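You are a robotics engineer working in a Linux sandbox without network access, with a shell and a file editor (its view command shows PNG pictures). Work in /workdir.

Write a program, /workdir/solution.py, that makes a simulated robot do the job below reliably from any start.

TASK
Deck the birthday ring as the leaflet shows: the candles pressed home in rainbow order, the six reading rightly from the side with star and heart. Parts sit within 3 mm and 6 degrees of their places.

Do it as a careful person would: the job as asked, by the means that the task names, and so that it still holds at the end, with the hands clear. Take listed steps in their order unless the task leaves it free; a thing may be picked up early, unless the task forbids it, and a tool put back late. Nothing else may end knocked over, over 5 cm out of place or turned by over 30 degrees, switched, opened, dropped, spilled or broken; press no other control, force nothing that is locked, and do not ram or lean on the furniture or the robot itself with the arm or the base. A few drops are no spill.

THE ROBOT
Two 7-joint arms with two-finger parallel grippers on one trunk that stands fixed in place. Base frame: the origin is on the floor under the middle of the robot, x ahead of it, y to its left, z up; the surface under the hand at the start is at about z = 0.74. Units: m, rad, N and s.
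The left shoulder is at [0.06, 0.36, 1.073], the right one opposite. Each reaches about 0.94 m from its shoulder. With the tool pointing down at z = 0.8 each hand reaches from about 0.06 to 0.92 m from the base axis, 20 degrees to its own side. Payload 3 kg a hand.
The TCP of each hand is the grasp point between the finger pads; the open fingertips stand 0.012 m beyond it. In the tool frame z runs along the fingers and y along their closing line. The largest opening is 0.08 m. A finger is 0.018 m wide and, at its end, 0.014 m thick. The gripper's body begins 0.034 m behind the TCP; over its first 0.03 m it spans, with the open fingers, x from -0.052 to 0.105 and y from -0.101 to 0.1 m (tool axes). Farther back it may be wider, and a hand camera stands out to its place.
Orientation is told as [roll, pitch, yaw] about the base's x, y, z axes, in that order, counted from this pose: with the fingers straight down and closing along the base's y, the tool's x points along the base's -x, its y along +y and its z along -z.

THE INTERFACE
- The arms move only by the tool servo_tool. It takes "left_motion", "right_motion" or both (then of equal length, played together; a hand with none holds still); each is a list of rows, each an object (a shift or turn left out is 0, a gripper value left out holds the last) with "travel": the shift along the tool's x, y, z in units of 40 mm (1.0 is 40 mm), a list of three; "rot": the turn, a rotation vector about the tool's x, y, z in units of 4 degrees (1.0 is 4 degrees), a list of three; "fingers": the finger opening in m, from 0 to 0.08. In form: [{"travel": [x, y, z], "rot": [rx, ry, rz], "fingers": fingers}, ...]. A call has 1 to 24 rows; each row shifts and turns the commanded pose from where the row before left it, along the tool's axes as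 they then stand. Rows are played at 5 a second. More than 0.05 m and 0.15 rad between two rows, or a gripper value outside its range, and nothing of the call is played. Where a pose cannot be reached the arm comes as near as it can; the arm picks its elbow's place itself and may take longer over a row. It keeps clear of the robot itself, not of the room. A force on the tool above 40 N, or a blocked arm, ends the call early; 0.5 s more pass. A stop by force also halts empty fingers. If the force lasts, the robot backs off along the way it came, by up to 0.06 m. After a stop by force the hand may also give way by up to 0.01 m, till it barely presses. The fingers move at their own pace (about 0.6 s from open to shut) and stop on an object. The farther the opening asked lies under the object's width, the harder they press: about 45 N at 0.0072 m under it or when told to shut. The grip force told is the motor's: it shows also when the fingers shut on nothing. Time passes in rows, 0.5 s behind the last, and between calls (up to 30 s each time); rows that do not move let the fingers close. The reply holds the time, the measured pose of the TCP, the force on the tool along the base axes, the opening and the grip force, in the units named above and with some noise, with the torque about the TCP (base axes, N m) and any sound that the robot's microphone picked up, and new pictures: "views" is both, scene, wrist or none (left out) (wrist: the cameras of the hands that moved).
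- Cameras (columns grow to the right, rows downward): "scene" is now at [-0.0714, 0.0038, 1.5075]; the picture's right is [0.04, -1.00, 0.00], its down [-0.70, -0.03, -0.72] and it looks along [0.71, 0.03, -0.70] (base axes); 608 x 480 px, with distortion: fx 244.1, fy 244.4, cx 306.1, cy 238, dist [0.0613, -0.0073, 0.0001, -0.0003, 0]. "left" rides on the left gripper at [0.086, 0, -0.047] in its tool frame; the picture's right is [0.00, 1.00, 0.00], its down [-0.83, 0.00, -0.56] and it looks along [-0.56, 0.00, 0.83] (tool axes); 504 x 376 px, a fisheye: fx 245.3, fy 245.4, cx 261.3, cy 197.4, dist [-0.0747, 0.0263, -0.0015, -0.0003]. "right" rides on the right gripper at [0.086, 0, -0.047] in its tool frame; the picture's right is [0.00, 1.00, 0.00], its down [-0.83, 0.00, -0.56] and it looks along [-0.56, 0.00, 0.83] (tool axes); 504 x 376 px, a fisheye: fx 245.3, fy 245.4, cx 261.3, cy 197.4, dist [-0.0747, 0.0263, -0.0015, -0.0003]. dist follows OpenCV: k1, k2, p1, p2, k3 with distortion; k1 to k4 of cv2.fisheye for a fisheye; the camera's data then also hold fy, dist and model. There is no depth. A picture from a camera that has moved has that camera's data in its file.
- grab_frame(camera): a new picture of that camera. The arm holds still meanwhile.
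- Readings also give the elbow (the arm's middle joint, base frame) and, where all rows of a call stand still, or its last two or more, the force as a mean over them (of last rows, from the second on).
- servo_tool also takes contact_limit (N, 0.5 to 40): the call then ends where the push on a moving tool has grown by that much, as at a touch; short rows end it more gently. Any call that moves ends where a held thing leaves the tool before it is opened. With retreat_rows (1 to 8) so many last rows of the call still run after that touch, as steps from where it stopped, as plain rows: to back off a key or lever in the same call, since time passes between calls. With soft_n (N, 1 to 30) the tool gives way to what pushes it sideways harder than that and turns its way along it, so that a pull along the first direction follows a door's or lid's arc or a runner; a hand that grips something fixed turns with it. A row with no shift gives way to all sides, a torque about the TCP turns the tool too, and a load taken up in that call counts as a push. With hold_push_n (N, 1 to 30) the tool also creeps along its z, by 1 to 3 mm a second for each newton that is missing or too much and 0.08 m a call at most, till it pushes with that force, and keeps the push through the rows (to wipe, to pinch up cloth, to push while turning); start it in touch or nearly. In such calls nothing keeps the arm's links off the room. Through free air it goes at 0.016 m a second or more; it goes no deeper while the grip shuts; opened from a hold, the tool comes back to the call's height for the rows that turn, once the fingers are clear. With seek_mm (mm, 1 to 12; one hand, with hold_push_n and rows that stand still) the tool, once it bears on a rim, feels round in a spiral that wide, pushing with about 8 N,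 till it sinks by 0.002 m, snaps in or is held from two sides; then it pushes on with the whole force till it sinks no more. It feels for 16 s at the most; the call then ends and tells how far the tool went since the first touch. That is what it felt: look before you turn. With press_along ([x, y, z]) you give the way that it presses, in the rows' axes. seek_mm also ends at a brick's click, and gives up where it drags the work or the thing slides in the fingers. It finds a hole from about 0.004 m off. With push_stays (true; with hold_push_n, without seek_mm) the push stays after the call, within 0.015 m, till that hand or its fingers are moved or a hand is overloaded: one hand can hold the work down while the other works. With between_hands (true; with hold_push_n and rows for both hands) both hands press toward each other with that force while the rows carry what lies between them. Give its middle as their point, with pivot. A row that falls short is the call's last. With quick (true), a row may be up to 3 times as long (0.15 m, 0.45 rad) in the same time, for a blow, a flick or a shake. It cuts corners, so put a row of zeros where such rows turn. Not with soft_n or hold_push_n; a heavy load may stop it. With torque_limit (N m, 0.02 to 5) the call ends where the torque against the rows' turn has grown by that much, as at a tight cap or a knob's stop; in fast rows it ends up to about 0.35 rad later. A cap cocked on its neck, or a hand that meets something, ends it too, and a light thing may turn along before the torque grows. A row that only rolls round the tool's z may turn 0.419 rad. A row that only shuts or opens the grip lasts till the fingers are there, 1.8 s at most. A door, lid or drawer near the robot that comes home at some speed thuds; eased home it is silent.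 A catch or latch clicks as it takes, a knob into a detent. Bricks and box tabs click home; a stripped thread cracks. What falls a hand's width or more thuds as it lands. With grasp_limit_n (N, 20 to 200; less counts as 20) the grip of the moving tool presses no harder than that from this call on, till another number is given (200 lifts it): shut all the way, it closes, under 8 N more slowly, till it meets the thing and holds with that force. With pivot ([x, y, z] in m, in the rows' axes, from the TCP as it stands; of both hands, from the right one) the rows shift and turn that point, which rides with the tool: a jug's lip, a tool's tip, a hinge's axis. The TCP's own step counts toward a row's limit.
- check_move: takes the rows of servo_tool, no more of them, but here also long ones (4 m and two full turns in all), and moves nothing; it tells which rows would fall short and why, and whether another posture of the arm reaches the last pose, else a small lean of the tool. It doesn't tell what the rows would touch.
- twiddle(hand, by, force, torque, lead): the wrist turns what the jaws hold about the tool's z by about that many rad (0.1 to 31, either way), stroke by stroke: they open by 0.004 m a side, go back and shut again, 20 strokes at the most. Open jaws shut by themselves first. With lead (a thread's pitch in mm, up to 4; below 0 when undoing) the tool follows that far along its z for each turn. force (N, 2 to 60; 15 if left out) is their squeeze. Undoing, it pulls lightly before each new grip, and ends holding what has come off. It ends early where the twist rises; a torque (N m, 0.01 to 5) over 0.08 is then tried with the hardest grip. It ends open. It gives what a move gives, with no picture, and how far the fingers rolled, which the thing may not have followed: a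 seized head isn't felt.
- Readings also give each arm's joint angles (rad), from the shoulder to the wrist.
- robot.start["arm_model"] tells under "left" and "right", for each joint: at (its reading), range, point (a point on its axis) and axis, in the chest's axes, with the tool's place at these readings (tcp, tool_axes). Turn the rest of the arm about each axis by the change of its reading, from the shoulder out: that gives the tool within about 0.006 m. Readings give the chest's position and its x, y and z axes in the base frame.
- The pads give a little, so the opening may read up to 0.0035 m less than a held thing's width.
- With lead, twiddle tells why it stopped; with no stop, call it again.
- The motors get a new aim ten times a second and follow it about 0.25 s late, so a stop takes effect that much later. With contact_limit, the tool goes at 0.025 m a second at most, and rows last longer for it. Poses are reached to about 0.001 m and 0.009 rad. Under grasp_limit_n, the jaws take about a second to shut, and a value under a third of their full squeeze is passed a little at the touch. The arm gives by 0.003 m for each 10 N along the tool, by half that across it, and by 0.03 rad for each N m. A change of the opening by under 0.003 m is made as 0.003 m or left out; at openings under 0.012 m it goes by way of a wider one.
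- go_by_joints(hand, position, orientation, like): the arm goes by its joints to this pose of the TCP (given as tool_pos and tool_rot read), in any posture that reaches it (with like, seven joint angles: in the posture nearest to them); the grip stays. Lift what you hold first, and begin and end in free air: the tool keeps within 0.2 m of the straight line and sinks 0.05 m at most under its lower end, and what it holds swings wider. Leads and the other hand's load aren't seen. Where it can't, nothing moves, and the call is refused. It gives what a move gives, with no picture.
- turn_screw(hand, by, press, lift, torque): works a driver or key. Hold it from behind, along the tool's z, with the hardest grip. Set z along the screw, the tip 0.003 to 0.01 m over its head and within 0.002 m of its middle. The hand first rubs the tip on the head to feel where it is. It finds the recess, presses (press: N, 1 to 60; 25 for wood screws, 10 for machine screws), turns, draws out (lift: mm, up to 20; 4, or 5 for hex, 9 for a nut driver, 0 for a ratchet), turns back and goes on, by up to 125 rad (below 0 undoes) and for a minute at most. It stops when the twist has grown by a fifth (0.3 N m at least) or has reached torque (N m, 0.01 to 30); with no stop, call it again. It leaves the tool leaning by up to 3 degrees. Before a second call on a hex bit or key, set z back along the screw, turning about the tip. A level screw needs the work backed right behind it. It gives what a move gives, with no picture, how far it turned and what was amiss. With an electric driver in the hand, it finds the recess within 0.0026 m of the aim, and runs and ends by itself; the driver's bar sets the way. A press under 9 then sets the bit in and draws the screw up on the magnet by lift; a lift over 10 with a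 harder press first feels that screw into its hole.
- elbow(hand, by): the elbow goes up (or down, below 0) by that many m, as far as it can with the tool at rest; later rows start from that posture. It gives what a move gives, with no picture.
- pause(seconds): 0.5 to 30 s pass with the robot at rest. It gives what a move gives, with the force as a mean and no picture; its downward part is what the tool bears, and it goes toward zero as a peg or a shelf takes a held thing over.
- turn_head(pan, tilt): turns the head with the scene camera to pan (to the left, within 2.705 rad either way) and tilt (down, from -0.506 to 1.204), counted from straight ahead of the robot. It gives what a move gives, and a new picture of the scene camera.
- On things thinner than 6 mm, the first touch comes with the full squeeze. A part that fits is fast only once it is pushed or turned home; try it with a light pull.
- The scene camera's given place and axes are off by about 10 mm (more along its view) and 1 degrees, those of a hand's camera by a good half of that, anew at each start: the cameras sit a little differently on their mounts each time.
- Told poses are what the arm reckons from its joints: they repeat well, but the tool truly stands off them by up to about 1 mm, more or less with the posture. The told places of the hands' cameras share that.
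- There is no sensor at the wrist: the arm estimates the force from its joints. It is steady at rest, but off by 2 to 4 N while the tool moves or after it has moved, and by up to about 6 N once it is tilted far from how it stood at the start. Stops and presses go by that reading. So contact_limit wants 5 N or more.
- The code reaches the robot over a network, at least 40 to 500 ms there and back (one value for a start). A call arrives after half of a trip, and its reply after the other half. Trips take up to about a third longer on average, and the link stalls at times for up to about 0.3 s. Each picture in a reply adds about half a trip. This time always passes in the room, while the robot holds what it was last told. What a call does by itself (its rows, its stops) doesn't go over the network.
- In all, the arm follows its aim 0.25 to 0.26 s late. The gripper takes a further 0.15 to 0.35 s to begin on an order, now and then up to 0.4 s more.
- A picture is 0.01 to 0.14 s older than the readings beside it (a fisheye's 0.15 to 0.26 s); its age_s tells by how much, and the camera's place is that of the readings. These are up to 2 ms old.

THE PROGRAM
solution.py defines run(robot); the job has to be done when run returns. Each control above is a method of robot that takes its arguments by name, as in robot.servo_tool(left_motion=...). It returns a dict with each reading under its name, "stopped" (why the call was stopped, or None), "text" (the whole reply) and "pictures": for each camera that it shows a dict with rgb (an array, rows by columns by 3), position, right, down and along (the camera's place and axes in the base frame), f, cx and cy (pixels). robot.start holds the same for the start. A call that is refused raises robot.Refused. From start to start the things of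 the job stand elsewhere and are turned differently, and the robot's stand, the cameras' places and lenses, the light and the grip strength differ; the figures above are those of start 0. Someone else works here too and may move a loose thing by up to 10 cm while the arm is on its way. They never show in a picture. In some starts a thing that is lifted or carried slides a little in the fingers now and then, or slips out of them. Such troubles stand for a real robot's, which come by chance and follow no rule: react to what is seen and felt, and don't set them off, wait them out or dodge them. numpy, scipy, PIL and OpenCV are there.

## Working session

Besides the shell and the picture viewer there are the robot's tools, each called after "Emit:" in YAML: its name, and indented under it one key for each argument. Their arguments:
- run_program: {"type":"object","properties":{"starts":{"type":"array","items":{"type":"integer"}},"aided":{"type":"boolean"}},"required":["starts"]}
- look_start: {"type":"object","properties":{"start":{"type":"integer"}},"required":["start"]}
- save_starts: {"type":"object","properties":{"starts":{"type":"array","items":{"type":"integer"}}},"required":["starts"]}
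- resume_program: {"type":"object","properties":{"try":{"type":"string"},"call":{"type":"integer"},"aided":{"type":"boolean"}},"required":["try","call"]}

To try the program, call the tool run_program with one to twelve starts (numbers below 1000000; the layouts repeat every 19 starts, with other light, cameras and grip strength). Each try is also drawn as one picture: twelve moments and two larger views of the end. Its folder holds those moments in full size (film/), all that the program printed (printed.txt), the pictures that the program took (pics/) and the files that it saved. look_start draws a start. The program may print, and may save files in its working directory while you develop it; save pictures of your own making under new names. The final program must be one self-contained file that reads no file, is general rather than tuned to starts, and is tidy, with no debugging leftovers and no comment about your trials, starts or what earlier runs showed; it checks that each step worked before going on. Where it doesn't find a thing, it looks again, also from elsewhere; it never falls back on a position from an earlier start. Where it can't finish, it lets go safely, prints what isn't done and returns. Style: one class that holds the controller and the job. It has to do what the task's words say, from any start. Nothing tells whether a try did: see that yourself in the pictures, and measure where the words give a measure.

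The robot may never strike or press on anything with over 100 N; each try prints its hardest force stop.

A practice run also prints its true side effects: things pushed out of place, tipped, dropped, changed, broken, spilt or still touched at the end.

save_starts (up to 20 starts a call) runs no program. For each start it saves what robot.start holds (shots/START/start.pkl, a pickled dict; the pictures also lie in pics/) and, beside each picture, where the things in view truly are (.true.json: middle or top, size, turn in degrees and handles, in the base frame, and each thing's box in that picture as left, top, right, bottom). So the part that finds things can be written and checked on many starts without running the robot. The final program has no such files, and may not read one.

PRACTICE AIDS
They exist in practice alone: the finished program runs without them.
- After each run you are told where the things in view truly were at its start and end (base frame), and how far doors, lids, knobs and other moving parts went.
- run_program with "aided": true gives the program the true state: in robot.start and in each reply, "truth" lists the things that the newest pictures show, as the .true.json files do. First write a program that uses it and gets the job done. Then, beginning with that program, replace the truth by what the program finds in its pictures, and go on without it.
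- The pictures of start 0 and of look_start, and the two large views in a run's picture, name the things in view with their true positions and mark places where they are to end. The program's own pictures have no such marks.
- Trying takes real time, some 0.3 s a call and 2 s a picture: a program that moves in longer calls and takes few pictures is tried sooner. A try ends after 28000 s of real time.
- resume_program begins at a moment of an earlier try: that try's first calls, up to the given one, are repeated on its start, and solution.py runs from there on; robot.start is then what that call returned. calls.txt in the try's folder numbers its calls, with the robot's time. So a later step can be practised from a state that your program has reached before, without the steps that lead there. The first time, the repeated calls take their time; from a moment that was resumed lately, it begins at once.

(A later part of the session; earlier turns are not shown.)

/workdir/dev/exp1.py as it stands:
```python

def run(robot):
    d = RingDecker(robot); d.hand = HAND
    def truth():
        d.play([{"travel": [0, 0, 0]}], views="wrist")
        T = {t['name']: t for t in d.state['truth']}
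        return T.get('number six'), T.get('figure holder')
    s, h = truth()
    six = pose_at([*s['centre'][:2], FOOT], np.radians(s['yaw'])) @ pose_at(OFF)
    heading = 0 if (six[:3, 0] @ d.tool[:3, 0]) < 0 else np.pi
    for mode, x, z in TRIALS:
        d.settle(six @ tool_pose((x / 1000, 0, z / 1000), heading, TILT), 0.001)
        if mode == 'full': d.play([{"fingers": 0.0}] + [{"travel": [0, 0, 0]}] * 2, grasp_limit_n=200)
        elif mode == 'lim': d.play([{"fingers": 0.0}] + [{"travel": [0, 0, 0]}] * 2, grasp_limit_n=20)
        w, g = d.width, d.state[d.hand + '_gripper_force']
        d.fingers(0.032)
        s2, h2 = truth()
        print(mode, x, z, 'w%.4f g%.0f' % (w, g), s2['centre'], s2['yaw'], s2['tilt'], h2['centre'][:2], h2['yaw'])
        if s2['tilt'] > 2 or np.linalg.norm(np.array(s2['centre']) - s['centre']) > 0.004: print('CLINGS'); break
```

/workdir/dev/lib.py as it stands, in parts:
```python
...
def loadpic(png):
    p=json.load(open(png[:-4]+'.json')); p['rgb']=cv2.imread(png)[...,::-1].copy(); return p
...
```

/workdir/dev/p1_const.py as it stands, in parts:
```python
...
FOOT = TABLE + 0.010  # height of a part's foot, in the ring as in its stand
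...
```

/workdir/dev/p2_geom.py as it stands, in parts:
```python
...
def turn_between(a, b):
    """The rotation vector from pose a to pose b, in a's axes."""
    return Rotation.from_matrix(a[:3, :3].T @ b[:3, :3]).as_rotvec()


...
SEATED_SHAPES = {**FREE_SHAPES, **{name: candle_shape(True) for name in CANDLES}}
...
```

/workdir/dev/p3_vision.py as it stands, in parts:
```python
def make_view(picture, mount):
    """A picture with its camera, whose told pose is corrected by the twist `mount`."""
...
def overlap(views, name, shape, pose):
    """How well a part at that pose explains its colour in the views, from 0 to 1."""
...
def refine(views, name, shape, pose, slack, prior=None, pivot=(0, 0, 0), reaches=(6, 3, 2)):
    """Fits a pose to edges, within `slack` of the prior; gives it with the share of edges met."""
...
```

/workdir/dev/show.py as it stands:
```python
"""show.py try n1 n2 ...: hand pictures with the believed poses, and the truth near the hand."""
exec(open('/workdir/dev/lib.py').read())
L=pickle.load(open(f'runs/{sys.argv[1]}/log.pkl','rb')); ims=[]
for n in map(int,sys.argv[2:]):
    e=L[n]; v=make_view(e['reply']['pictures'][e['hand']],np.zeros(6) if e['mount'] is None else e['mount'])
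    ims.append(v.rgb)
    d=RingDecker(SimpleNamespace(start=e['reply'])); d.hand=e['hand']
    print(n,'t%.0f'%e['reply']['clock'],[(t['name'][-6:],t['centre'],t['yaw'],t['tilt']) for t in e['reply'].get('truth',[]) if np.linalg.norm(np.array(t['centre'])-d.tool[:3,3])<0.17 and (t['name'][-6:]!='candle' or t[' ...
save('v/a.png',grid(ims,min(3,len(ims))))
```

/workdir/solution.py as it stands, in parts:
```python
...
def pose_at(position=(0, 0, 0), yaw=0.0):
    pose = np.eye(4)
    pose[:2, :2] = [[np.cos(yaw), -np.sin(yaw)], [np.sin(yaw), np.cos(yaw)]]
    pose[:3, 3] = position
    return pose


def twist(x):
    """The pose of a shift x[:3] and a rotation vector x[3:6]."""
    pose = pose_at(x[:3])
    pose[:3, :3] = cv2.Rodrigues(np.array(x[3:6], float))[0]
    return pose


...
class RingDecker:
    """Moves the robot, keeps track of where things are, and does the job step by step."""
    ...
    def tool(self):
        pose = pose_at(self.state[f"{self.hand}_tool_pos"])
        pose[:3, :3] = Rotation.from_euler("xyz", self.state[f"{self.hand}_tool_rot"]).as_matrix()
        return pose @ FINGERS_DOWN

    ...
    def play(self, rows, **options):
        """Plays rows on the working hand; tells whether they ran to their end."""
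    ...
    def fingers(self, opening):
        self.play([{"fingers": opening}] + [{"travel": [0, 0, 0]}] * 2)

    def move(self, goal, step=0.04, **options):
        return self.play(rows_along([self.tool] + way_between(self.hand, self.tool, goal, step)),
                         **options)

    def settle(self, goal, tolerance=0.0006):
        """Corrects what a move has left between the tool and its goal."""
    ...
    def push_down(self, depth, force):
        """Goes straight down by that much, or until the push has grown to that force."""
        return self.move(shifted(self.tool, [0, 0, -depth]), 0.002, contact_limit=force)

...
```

Emit:
resume_program:
  try: "015_start1"
  call: 31
  aided: true

```text
start 1: the program ran to its end; ended at 104 s after 22 calls; force stops 0; side effects: none; picture: runs/017_start1/film.png
truly, at the start (base frame, m): birthday ring middle [0.739, 0.126, 0.753], turned -13.0 degrees; number six middle [0.737, 0.388, 0.801], turned -21.0 degrees; wooden star middle [0.719, 0.341, 0.785], turned -21.0 degrees; wooden heart middle [0.755, 0.434, 0.783], turned -21.0 degrees; birthday candle middle [0.727, -0.171, 0.797], turned -124.0 degrees; birthday candle middle [0.649, -0.178, 0.797], turned -124.0 degrees; birthday candle middle [0.705, -0.095, 0.797], turned -124.0 degrees; birthday candle middle [0.699, -0.212, 0.797], turned -124.0 degrees; birthday candle middle [0.677, -0.137, 0.797], turned -124.0 degrees; birthday candle middle [0.755, -0.129, 0.797], turned -124.0 degrees; candle block middle [0.702, -0.154, 0.754], turned -124.0 degrees; figure holder middle [0.737, 0.388, 0.753], turned -111.0 degrees
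truly, at the end (base frame, m): birthday ring middle [0.739, 0.126, 0.753], turned -13.0 degrees; number six middle [0.736, 0.386, 0.801], turned -21.0 degrees; wooden star middle [0.719, 0.341, 0.785], turned -21.0 degrees; wooden heart middle [0.755, 0.434, 0.783], turned -21.0 degrees; birthday candle middle [0.727, -0.171, 0.797], turned -124.0 degrees; birthday candle middle [0.649, -0.178, 0.797], turned -124.0 degrees; birthday candle middle [0.705, -0.095, 0.797], turned -124.0 degrees; birthday candle middle [0.699, -0.212, 0.797], turned -124.0 degrees; birthday candle middle [0.677, -0.137, 0.797], turned -124.0 degrees; birthday candle middle [0.755, -0.129, 0.797], turned -124.0 degrees; figure holder middle [0.737, 0.388, 0.753], turned -111.0 degrees; leaflet middle [1.028, 0.2, 0.873], turned -93.0 degrees
lim -12 72 w0.0078 g28 [0.737, 0.388, 0.801] -21.0 0 [0.737, 0.388] -111.0
lim -8 72 w0.0078 g29 [0.737, 0.388, 0.801] -21.0 0 [0.737, 0.388] -111.0
lim -4 72 w0.0078 g28 [0.737, 0.388, 0.801] -21.0 0 [0.737, 0.388] -111.0
lim 0 72 w0.0078 g28 [0.737, 0.388, 0.801] -21.0 0 [0.737, 0.388] -111.0
lim 4 72 w0.0074 g28 [0.736, 0.386, 0.801] -21.0 3 [0.737, 0.388] -111.0
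CLINGS
```

```bash
cd /workdir && python3 - <<'EOF'
import cv2,glob,numpy as np
fs=sorted(glob.glob('runs/017_start1/pics/*left.png'))
ims=[cv2.resize(cv2.imread(f)[196:376,170:350],None,fx=3,fy=3,interpolation=cv2.INTER_CUBIC) for f in fs[-2:]]
ims=[np.clip(255*(i/255.)**0.6,0,255).astype(np.uint8) for i in ims]
cv2.imwrite('v/a.png',np.hstack(ims))
EOF
sed -i "s/if s2\['tilt'\] > 2 or np.linalg.norm/if np.linalg.norm/" dev/exp1.py
cat dev/p[1-5]_*.py dev/exp1.py > solution.py; cat >> solution.py <<'EOF'
HAND='left'; TILT=0.0; OFF=(0,0,0)
TRIALS=[('lim',x,z) for z in (76,80,84,88,92) for x in (-12,-8,-4,0,4)]
EOF
```

```text
(no output)
```

View /workdir/v/a.png

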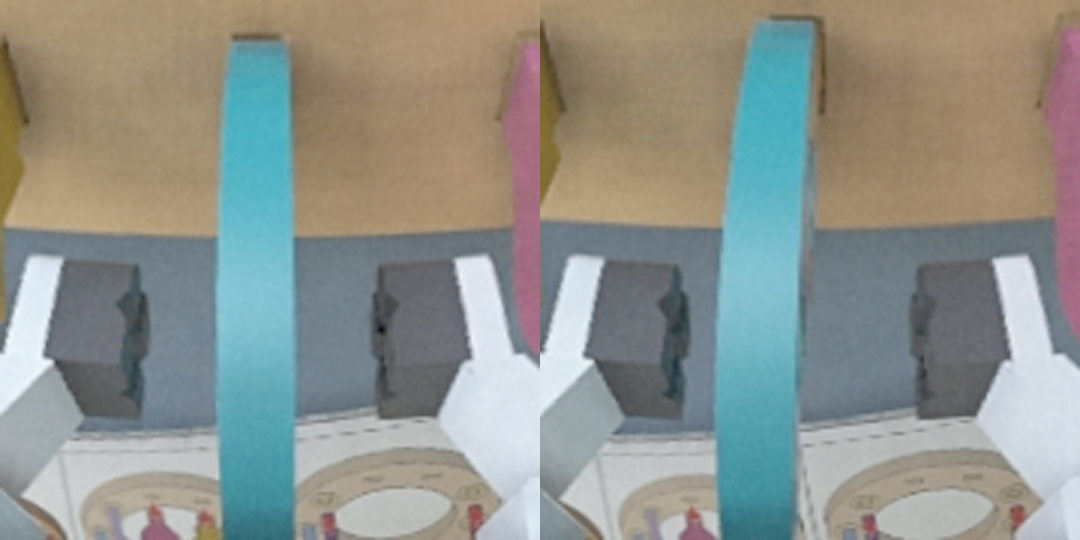

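Emit:
resume_program:
  try: "015_start1"
  call: 31
  aided: true

```text
start 1: the program ran to its end; ended at 220 s after 102 calls; force stops 0; side effects: none; picture: runs/018_start1/film.png
truly, at the start (base frame, m): birthday ring middle [0.739, 0.126, 0.753], turned -13.0 degrees; number six middle [0.737, 0.388, 0.801], turned -21.0 degrees; wooden star middle [0.719, 0.341, 0.785], turned -21.0 degrees; wooden heart middle [0.755, 0.434, 0.783], turned -21.0 degrees; birthday candle middle [0.727, -0.171, 0.797], turned -124.0 degrees; birthday candle middle [0.649, -0.178, 0.797], turned -124.0 degrees; birthday candle middle [0.705, -0.095, 0.797], turned -124.0 degrees; birthday candle middle [0.699, -0.212, 0.797], turned -124.0 degrees; birthday candle middle [0.677, -0.137, 0.797], turned -124.0 degrees; birthday candle middle [0.755, -0.129, 0.797], turned -124.0 degrees; candle block middle [0.702, -0.154, 0.754], turned -124.0 degrees; figure holder middle [0.737, 0.388, 0.753], turned -111.0 degrees
truly, at the end (base frame, m): birthday ring middle [0.739, 0.126, 0.753], turned -13.0 degrees; number six middle [0.737, 0.388, 0.801], turned -21.0 degrees; wooden star middle [0.719, 0.341, 0.785], turned -21.0 degrees; wooden heart middle [0.755, 0.435, 0.783], turned -21.0 degrees; birthday candle middle [0.727, -0.171, 0.797], turned -124.0 degrees; birthday candle middle [0.649, -0.178, 0.797], turned -124.0 degrees; birthday candle middle [0.705, -0.095, 0.797], turned -124.0 degrees; birthday candle middle [0.699, -0.212, 0.797], turned -124.0 degrees; birthday candle middle [0.677, -0.137, 0.797], turned -124.0 degrees; birthday candle middle [0.755, -0.129, 0.797], turned -124.0 degrees; figure holder middle [0.737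, 0.388, 0.753], turned -111.0 degrees; leaflet middle [1.028, 0.2, 0.873], turned -93.0 degrees
lim -12 76 w0.0078 g28 [0.737, 0.388, 0.801] -21.0 0 [0.737, 0.388] -111.0
lim -8 76 w0.0078 g28 [0.737, 0.388, 0.801] -21.0 0 [0.737, 0.388] -111.0
lim -4 76 w0.0078 g28 [0.737, 0.388, 0.801] -21.0 0 [0.737, 0.388] -111.0
lim 0 76 w0.0078 g28 [0.736, 0.385, 0.801] -21.0 4 [0.737, 0.388] -111.0
lim 4 76 w0.0074 g28 [0.738, 0.391, 0.801] -21.0 4 [0.737, 0.388] -111.0
lim -12 80 w0.0078 g28 [0.737, 0.388, 0.801] -21.0 0 [0.737, 0.388] -111.0
lim -8 80 w0.0078 g28 [0.737, 0.388, 0.801] -21.0 0 [0.737, 0.388] -111.0
lim -4 80 w0.0078 g28 [0.737, 0.388, 0.801] -21.0 0 [0.737, 0.388] -111.0
lim 0 80 w0.0078 g29 [0.737, 0.388, 0.801] -21.0 0 [0.737, 0.388] -111.0
lim 4 80 w0.0078 g27 [0.737, 0.388, 0.801] -21.0 0 [0.737, 0.388] -111.0
lim -12 84 w0.0078 g28 [0.737, 0.388, 0.801] -21.0 0 [0.737, 0.388] -111.0
lim -8 84 w0.0078 g22 [0.737, 0.388, 0.801] -21.0 0 [0.737, 0.388] -111.0
lim -4 84 w0.0078 g28 [0.737, 0.388, 0.801] -21.0 0 [0.737, 0.388] -111.0
lim 0 84 w0.0078 g28 [0.737, 0.388, 0.801] -21.0 0 [0.737, 0.388] -111.0
lim 4 84 w0.0078 g28 [0.737, 0.389, 0.801] -21.0 0 [0.737, 0.388] -111.0
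lim -12 88 w0.0074 g29 [0.737, 0.388, 0.801] -21.0 0 [0.737, 0.388] -111.0
lim -8 88 w0.0078 g28 [0.737, 0.388, 0.801] -21.0 0 [0.737, 0.388] -111.0
lim -4 88 w0.0078 g28 [0.737, 0.387, 0.801] -21.0 0 [0.737, 0.388] -111.0
lim 0 88 w0.0078 g28 [0.737, 0.388, 0.801] -21.0 0 [0.737, 0.388] -111.0
lim 4 88 w0.0074 g28 [0.736, 0.385, 0.801] -21.0 5 [0.737, 0.388] -111.0
lim -12 92 w0.0074 g28 [0.737, 0.388, 0.801] -21.0 0 [0.737, 0.388] -111.0
lim -8 92 w0.0074 g28 [0.737, 0.388, 0.801] -21.0 0 [0.737, 0.388] -111.0
lim -4 92 w0.0074 g26 [0.737, 0.389, 0.801] -21.0 0 [0.737, 0.388] -111.0
lim 0 92 w0.0074 g28 [0.737, 0.388, 0.801] -21.0 0 [0.737, 0.388] -111.0
lim 4 92 w0.0074 g28 [0.737, 0.388, 0.801] -21.0 0 [0.737, 0.388] -111.0
```

```bash
cd /workdir && awk '/^TRANSFER six/{f=1} f' runs/015_start14/trace.txt | grep -v "^ *~1 .*t[0-9]*   $" | cut -c1-125 | head -48; python3 dev/show.py 015_start14 12 13 14 16 17 18
```

```text
TRANSFER six plan(left six 0.6)
 PICK six plan(left six 0.6)
  ~20 l <788.3 311.4 877.4 y35.9 l10.3> F[1.4, 1.0, 0.3] w0.0321 t78   
  ~1 l <788.3 311.7 877.6 y35.9 l10.3> F[1.5, 1.4, 0.1] w0.0321 t79 pic12  
    fit six <797.1 318.4 750.4 y34.4 l0.2> met 0.67
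    fit six <798.9 319.7 750.3 y34.4 l2.1> met 0.73
  locate six 1 True <797.1 318.4 750.4 y34.4 l0.2>
  ~11 l <787.7 311.3 823.6 y34.5 l10.3> F[1.2, 1.0, 0.2] w0.0321 t82 {'contact_limit': 8}  
  ~3 l <787.7 311.1 824.0 y34.0 l10.3> F[1.0, 1.4, 0.6] w0.0078 t84   
  ~1 l <787.7 311.1 824.0 y34.0 l10.3> F[0.9, 1.6, 0.5] w0.0078 t85 pic13  
    fit six <797.2 319.3 750.7 y32.3 l0.3> met 0.74
    fit six <796.8 319.0 750.7 y32.3 l0.3> met 0.76
  ~3 l <787.8 311.3 845.6 y34.0 l10.3> F[-0.7, 0.1, -0.7] w0.0081 t87   
  ~8 l <788.3 311.7 959.4 y34.0 l10.3> F[-0.3, -0.1, -0.1] w0.0081 t90   
  ~1 l <788.3 311.5 959.8 y34.0 l10.3> F[-0.6, -0.2, 0.3] w0.0081 t91 pic14  
    fit six <798.2 319.8 886.6 y32.2 l0.5> met 0.59
    fit six <797.4 319.4 884.5 y31.9 l0.5> met 0.63
  held <-1.7 -1.3 76.3 y2.2 l10.4> moved 0.002099
 pick six -> True
 APPROACH six plan(left six 0.6)
  ~20 l <625.2 -78.1 961.8 y161.0 l10.2> F[0.7, 1.5, 0.5] w0.0081 t96   
  ~1 l <624.9 -78.5 962.1 y160.8 l10.2> F[0.6, 1.2, 0.8] w0.0081 t97 pic15  
    fit ring <648.3 18.0 766.4 y158.7 l0.0> met 0.90
    fit six <613.5 -75.6 886.8 y158.3 l0.4> met 0.68
    fit six <613.6 -75.6 887.1 y157.9 l0.4> met 0.68
  held <-1.8 -1.0 76.1 y2.6 l10.3> moved 0.0003924
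  aim six -> <623.4 -78.6 846.6 y161.3 l10.3>
  ~3 l <623.4 -78.4 876.5 y161.4 l10.3> F[0.1, 2.0, 0.9] w0.0081 t99   
  ~6 l <623.2 -78.4 846.3 y161.4 l10.4> F[-0.2, 0.5, -0.1] w0.0081 t101 {'contact_limit': 8}  
 approach six -> True
 LOWER 
  ~1 l <623.3 -78.4 846.5 y161.4 l10.4> F[-0.2, 0.3, 0.0] w0.0081 t102 pic16  
    fit ring <648.4 18.0 766.5 y158.7 l0.2> met 0.85
    fit six <611.9 -74.8 771.2 y158.6 l0.1> met 0.69
  held <-1.9 -0.9 76.2 y2.7 l10.3> moved 8.822e-05
  aim six -> <623.4 -78.6 846.5 y161.5 l10.3>
  ~10 l <622.9 -79.2 837.3 y161.3 l10.3> F[1.1, -2.2, 1.4] w0.0081 t105 {'contact_limit': 8} stopped in row 9 (left hand): th
  ~1 l <623.7 -77.4 846.0 y161.9 l10.5> F[0.6, -0.3, 0.7] w0.0081 t107 pic17  
    fit ring <648.4 17.9 766.4 y158.7 l0.2> met 0.81
    fit six <612.2 -74.0 770.8 y159.1 l0.3> met 0.71
  held <-1.9 -1.2 76.1 y2.7 l10.3> moved 0.0003602
  aim six -> <623.3 -78.4 846.4 y161.5 l10.3>
  ~10 l <623.2 -79.4 837.1 y161.4 l10.4> F[0.0, -1.9, 1.2] w0.0081 t111 {'contact_limit': 8} stopped in row 9 (left hand): th
  ~1 l <623.0 -77.6 846.2 y161.4 l10.0> F[0.5, 0.5, -0.5] w0.0081 t113 pic18  
    fit ring <648.3 18.0 766.4 y158.7 l0.2> met 0.84
    fit six <612.3 -74.3 770.8 y158.6 l0.4> met 0.74
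  held <-2.0 -1.0 76.2 y2.7 l10.4> moved 0.0002421
  aim six -> <623.3 -78.5 846.4 y161.5 l10.4>
12 t79 [('er six', [0.797, 0.318, 0.801], 35.0, 0), ('n star', [0.826, 0.277, 0.785], 35.0, 0), (' heart', [0.769, 0.359, 0.783], 35.0, 0), ('holder', [0.797, 0.318, 0.753], -55.0, 0)]
13 t85 [('er six', [0.798, 0.318, 0.801], 34.0, 0), ('n star', [0.826, 0.277, 0.785], 35.0, 0), (' heart', [0.769, 0.359, 0.783], 35.0, 0), ('holder', [0.797, 0.318, 0.753], -55.0, 0)]
14 t91 [('er six', [0.798, 0.318, 0.937], 34.0, 0)]
16 t102 [('y ring', [0.648, 0.018, 0.753], 159.0, 0), ('er six', [0.612, -0.074, 0.824], 161.0, 0)]
17 t107 [('y ring', [0.648, 0.018, 0.753], 159.0, 0), ('er six', [0.612, -0.074, 0.823], 162.0, 1)]
18 t113 [('y ring', [0.648, 0.018, 0.753], 159.0, 0), ('er six', [0.612, -0.074, 0.823], 161.0, 1)]
```

View /workdir/v/a.png

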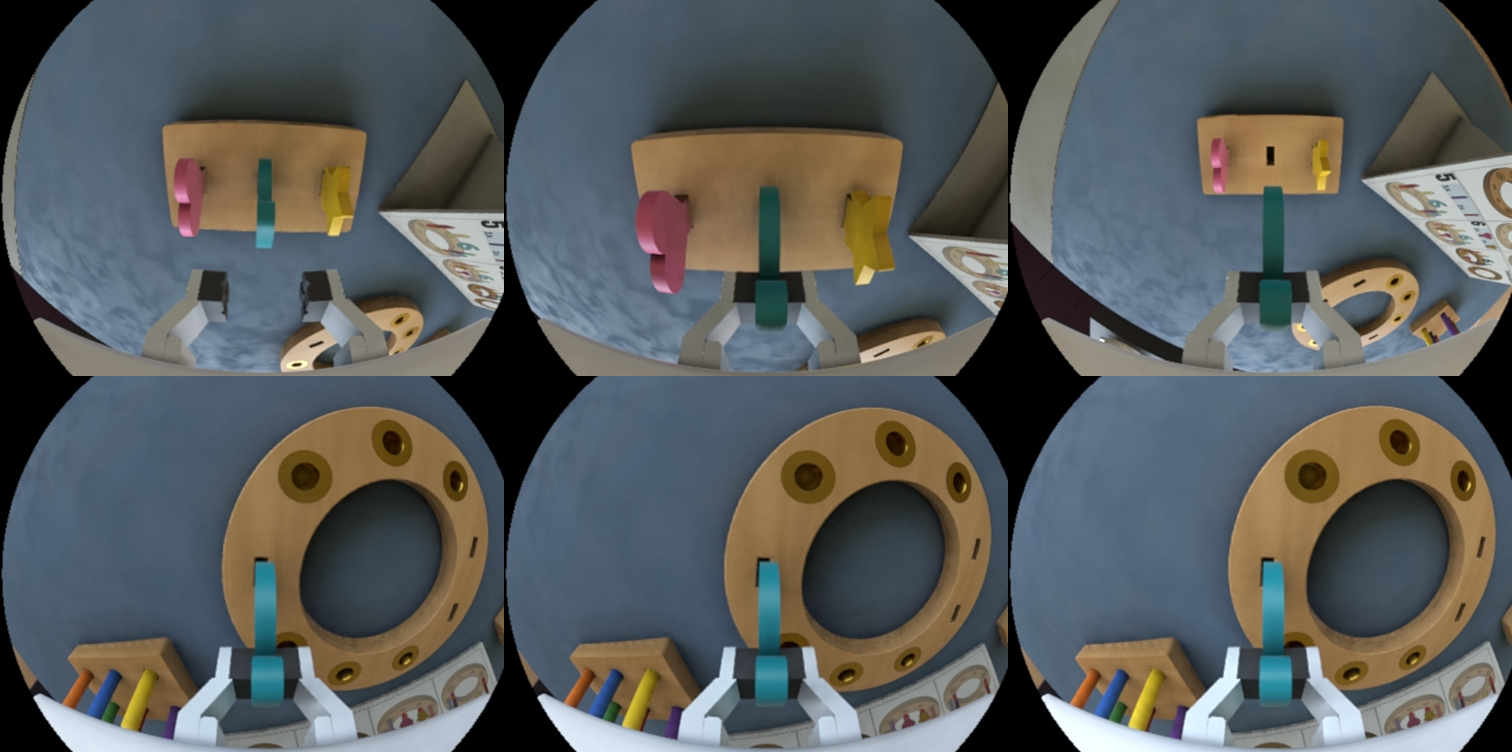

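```bash
cd /workdir && cat > dev/exp2.py <<'EOF'

def run(robot):
    d = RingDecker(robot); d.hand = HAND
    def line(tag):
        d.play([{"travel": [0, 0, 0]}], views="wrist")
        T = {t['name']: t for t in d.state['truth']}
        s, h = T.get('number six'), T.get('figure holder')
        p = pose_at(s['centre'], np.radians(s['yaw']))
        off = (np.linalg.inv(d.tool) @ p)[1, 3]
        print(tag, 'w%.4f' % d.width, d.state[d.hand + '_wrist_force'], 'off %.1f' % (off * 1000), s['centre'], s['yaw'], s['tilt'], h and (h['centre'][:2], h['yaw']))
        return abs(off) > 0.005
    base = d.tool
    line('start')
    for way in WAYS:
        for _ in range(4):
            d.settle(base)
            d.play([{"fingers": 0.0}] + [{"travel": [0, 0, 0]}] * 2, grasp_limit_n=200)
            d.fingers(0.032)
            if line('full close, opened'): break
        else: print('no cling'); break
        for w in way:
            d.play([{"fingers": 0.0}] + [{"travel": [0, 0, 0]}] * 2, grasp_limit_n=20)
            if w == 'down':
                d.fingers(0.014); d.push_down(0.006, 20); print('   ', d.state['stopped'], d.tool[2, 3] - base[2, 3])
            if w == 'roll':
                d.fingers(0.014); d.move(d.tool @ twist([0, 0, 0, 0, 0.2, 0]), contact_limit=15); print('   ', d.state['stopped'])
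            d.fingers(0.032)
            if not line('  ' + w): break
        else: print('still clings'); break
EOF
cat dev/p[1-5]_*.py dev/exp2.py > solution.py; cat >> solution.py <<'EOF'
HAND='left'
WAYS=[('again','again','down','roll')]*4
EOF
```

```text
(no output)
```

Emit:
resume_program:
  try: "015_start1"
  call: 31
  aided: true

```text
start 1: the program ran to its end; ended at 108 s after 25 calls; force stops 0; side effects: none; picture: runs/019_start1/film.png
truly, at the start (base frame, m): birthday ring middle [0.739, 0.126, 0.753], turned -13.0 degrees; number six middle [0.737, 0.388, 0.801], turned -21.0 degrees; wooden star middle [0.719, 0.341, 0.785], turned -21.0 degrees; wooden heart middle [0.755, 0.434, 0.783], turned -21.0 degrees; birthday candle middle [0.727, -0.171, 0.797], turned -124.0 degrees; birthday candle middle [0.649, -0.178, 0.797], turned -124.0 degrees; birthday candle middle [0.705, -0.095, 0.797], turned -124.0 degrees; birthday candle middle [0.699, -0.212, 0.797], turned -124.0 degrees; birthday candle middle [0.677, -0.137, 0.797], turned -124.0 degrees; birthday candle middle [0.755, -0.129, 0.797], turned -124.0 degrees; candle block middle [0.702, -0.154, 0.754], turned -124.0 degrees; figure holder middle [0.737, 0.388, 0.753], turned -111.0 degrees
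truly, at the end (base frame, m): birthday ring middle [0.739, 0.126, 0.753], turned -13.0 degrees; number six middle [0.739, 0.387, 0.801], turned -20.0 degrees; wooden star middle [0.721, 0.339, 0.785], turned -20.0 degrees; wooden heart middle [0.754, 0.434, 0.783], turned -20.0 degrees; birthday candle middle [0.727, -0.171, 0.797], turned -124.0 degrees; birthday candle middle [0.649, -0.178, 0.797], turned -124.0 degrees; birthday candle middle [0.705, -0.095, 0.797], turned -124.0 degrees; birthday candle middle [0.699, -0.212, 0.797], turned -124.0 degrees; birthday candle middle [0.677, -0.137, 0.797], turned -124.0 degrees; birthday candle middle [0.755, -0.129, 0.797], turned -124.0 degrees; figure holder middle [0.738, 0.386, 0.753], turned -110.0 degrees; leaflet middle [1.028, 0.2, 0.873], turned -93.0 degrees
start w0.0320 [1.3, -2.0, 1.1] off 0.9 [0.737, 0.388, 0.801] -21.0 0 ([0.737, 0.388], -111.0)
full close, opened w0.0316 [2.1, -1.4, 1.7] off -3.3 [0.736, 0.384, 0.801] -19.0 0 ([0.736, 0.384], -109.0)
full close, opened w0.0316 [-0.1, -1.9, 2.3] off 3.7 [0.74, 0.39, 0.801] -21.0 0 ([0.739, 0.39], -111.0)
full close, opened w0.0316 [-0.4, -1.0, 1.4] off -8.8 [0.736, 0.379, 0.802] -19.0 6 ([0.737, 0.384], -109.0)
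  again w0.0320 [2.4, -0.1, 0.6] off 3.5 [0.74, 0.39, 0.801] -20.0 5 ([0.738, 0.386], -110.0)
full close, opened w0.0316 [2.3, -0.3, 0.5] off -0.6 [0.739, 0.386, 0.801] -20.0 0 ([0.738, 0.386], -110.0)
full close, opened w0.0316 [2.2, -0.2, 0.7] off 0.5 [0.739, 0.387, 0.801] -20.0 0 ([0.738, 0.386], -110.0)
full close, opened w0.0316 [2.2, -0.2, 0.5] off -1.7 [0.738, 0.385, 0.801] -20.0 2 ([0.738, 0.386], -110.0)
full close, opened w0.0316 [2.1, -0.2, 0.3] off 0.5 [0.739, 0.387, 0.801] -20.0 0 ([0.738, 0.386], -110.0)
no cling
```

```bash
cd /workdir && cat > /tmp/t1.py <<'EOF'
exec(open('/workdir/dev/lib.py').read())
L=pickle.load(open('runs/015_start1/log.pkl','rb')); mount=L[13]['mount']
for run in ('018_start1','019_start1'):
    P=[l for l in open(f'runs/{run}/printed.txt').read().split('\n')]
    fs=sorted(glob.glob(f'runs/{run}/pics/*left.png'))
    print(len(fs),len(P))
    P=(['start'] if run[:3]=='018' else [])+P
    for f,l in zip(fs,P):
        v=make_view(loadpic(f),mount)
        due=pose_at([0.7363,0.3877,FOOT],np.radians(-21))
        out=[]
        for slack in ([0.002,0.002,0.0006,0.005,0.005,0.01],[0.002,0.002,0.0006,0.05,0.01,0.01]):
            p,met=refine([v],'six',SEATED_SHAPES['six'],due,slack,pivot=(0,0,0.01),reaches=(12,8,5,3,2))
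            x=turn_between(due,p)
            out.append('met %.2f roll %.1f y %.1f ov %.2f'%(met,np.degrees(x[0]),1000*(np.linalg.inv(due)@p)[1,3],overlap([v],'six',SEATED_SHAPES['six'],p)))
        print(l[:14],l[-42:],'|',*out)
EOF
python3 /tmp/t1.py
```

```text
26 26
start start | met 0.74 roll -0.1 y -0.6 ov 0.71 met 0.76 roll -0.3 y -1.0 ov 0.71
lim -12 76 w0. .388, 0.801] -21.0 0 [0.737, 0.388] -111.0 | met 0.85 roll 0.4 y 0.7 ov 0.72 met 0.84 roll 0.4 y 0.8 ov 0.72
lim -8 76 w0.0 .388, 0.801] -21.0 0 [0.737, 0.388] -111.0 | met 0.84 roll 0.5 y 1.1 ov 0.73 met 0.84 roll 0.6 y 1.2 ov 0.73
lim -4 76 w0.0 .388, 0.801] -21.0 0 [0.737, 0.388] -111.0 | met 0.88 roll 0.4 y 1.2 ov 0.75 met 0.86 roll 0.5 y 1.3 ov 0.74
lim 0 76 w0.00 .385, 0.801] -21.0 4 [0.737, 0.388] -111.0 | met 0.53 roll 0.8 y -5.5 ov 0.68 met 0.60 roll 2.8 y -2.7 ov 0.70
lim 4 76 w0.00 .391, 0.801] -21.0 4 [0.737, 0.388] -111.0 | met 0.19 roll -0.7 y 4.0 ov 0.67 met 0.64 roll -4.1 y -0.2 ov 0.77
lim -12 80 w0. .388, 0.801] -21.0 0 [0.737, 0.388] -111.0 | met 0.87 roll 0.5 y 0.8 ov 0.73 met 0.88 roll 0.6 y 0.9 ov 0.72
lim -8 80 w0.0 .388, 0.801] -21.0 0 [0.737, 0.388] -111.0 | met 0.87 roll 0.5 y 0.8 ov 0.73 met 0.88 roll 0.6 y 0.9 ov 0.73
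lim -4 80 w0.0 .388, 0.801] -21.0 0 [0.737, 0.388] -111.0 | met 0.85 roll 0.5 y 0.9 ov 0.74 met 0.85 roll 0.7 y 1.1 ov 0.74
lim 0 80 w0.00 .388, 0.801] -21.0 0 [0.737, 0.388] -111.0 | met 0.88 roll 0.5 y 1.0 ov 0.75 met 0.86 roll 0.6 y 1.1 ov 0.75
lim 4 80 w0.00 .388, 0.801] -21.0 0 [0.737, 0.388] -111.0 | met 0.87 roll 0.5 y 1.1 ov 0.76 met 0.89 roll 0.6 y 1.1 ov 0.76
lim -12 84 w0. .388, 0.801] -21.0 0 [0.737, 0.388] -111.0 | met 0.77 roll 0.2 y 0.5 ov 0.73 met 0.82 roll 0.7 y 1.4 ov 0.73
lim -8 84 w0.0 .388, 0.801] -21.0 0 [0.737, 0.388] -111.0 | met 0.81 roll 0.4 y 0.7 ov 0.74 met 0.82 roll 0.5 y 0.9 ov 0.73
lim -4 84 w0.0 .388, 0.801] -21.0 0 [0.737, 0.388] -111.0 | met 0.90 roll 0.5 y 1.2 ov 0.75 met 0.88 roll 0.6 y 1.4 ov 0.75
lim 0 84 w0.00 .388, 0.801] -21.0 0 [0.737, 0.388] -111.0 | met 0.88 roll 0.5 y 0.3 ov 0.75 met 0.88 roll 0.6 y 0.5 ov 0.74
lim 4 84 w0.00 .389, 0.801] -21.0 0 [0.737, 0.388] -111.0 | met 0.86 roll 0.2 y 0.6 ov 0.75 met 0.90 roll 0.7 y 1.5 ov 0.75
lim -12 88 w0. .388, 0.801] -21.0 0 [0.737, 0.388] -111.0 | met 0.87 roll 0.3 y 0.7 ov 0.73 met 0.88 roll 0.4 y 0.8 ov 0.73
lim -8 88 w0.0 .388, 0.801] -21.0 0 [0.737, 0.388] -111.0 | met 0.83 roll 0.4 y 0.5 ov 0.74 met 0.85 roll 0.8 y 1.2 ov 0.74
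lim -4 88 w0.0 .387, 0.801] -21.0 0 [0.737, 0.388] -111.0 | met 0.88 roll 0.4 y -0.0 ov 0.74 met 0.89 roll 0.5 y 0.1 ov 0.74
lim 0 88 w0.00 .388, 0.801] -21.0 0 [0.737, 0.388] -111.0 | met 0.88 roll 0.4 y 0.5 ov 0.74 met 0.87 roll 0.5 y 0.6 ov 0.74
lim 4 88 w0.00 .385, 0.801] -21.0 5 [0.737, 0.388] -111.0 | met 0.47 roll 0.6 y -6.4 ov 0.68 met 0.59 roll 2.7 y -3.6 ov 0.68
lim -12 92 w0. .388, 0.801] -21.0 0 [0.737, 0.388] -111.0 | met 0.86 roll 0.4 y 0.2 ov 0.73 met 0.85 roll 0.5 y 0.4 ov 0.73
lim -8 92 w0.0 .388, 0.801] -21.0 0 [0.737, 0.388] -111.0 | met 0.87 roll 0.5 y 1.0 ov 0.74 met 0.88 roll 0.7 y 1.2 ov 0.74
lim -4 92 w0.0 .389, 0.801] -21.0 0 [0.737, 0.388] -111.0 | met 0.87 roll 0.5 y 1.3 ov 0.74 met 0.87 roll 0.6 y 1.5 ov 0.74
lim 0 92 w0.00 .388, 0.801] -21.0 0 [0.737, 0.388] -111.0 | met 0.86 roll 0.5 y 0.4 ov 0.74 met 0.88 roll 0.6 y 0.5 ov 0.74
lim 4 92 w0.00 .388, 0.801] -21.0 0 [0.737, 0.388] -111.0 | met 0.86 roll 0.5 y 1.1 ov 0.75 met 0.86 roll 0.6 y 1.2 ov 0.75
9 11
start w0.0320  8, 0.801] -21.0 0 ([0.737, 0.388], -111.0) | met 0.72 roll -0.1 y -0.6 ov 0.71 met 0.75 roll -0.3 y -1.0 ov 0.71
full close, op 4, 0.801] -19.0 0 ([0.736, 0.384], -109.0) | met 0.68 roll -0.3 y -5.2 ov 0.69 met 0.74 roll -0.5 y -5.3 ov 0.68
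full close, op 39, 0.801] -21.0 0 ([0.739, 0.39], -111.0) | met 0.83 roll -0.2 y 2.1 ov 0.75 met 0.84 roll -0.3 y 2.0 ov 0.75
full close, op 9, 0.802] -19.0 6 ([0.737, 0.384], -109.0) | met 0.15 roll 0.0 y -0.0 ov 0.03 met 0.14 roll 0.5 y 0.4 ov 0.03
  again w0.032 9, 0.801] -20.0 5 ([0.738, 0.386], -110.0) | met 0.13 roll -0.2 y 2.8 ov 0.58 met 0.81 roll -5.6 y -2.8 ov 0.72
full close, op 6, 0.801] -20.0 0 ([0.738, 0.386], -110.0) | met 0.82 roll 0.2 y -0.8 ov 0.70 met 0.81 roll 0.3 y -0.7 ov 0.70
full close, op 7, 0.801] -20.0 0 ([0.738, 0.386], -110.0) | met 0.80 roll 0.1 y -0.9 ov 0.69 met 0.79 roll -0.1 y -1.2 ov 0.70
full close, op 5, 0.801] -20.0 2 ([0.738, 0.386], -110.0) | met 0.65 roll 1.2 y -2.5 ov 0.66 met 0.75 roll 1.8 y -1.8 ov 0.67
full close, op 7, 0.801] -20.0 0 ([0.738, 0.386], -110.0) | met 0.77 roll 0.1 y -0.7 ov 0.70 met 0.78 roll 0.1 y -0.7 ov 0.70
```

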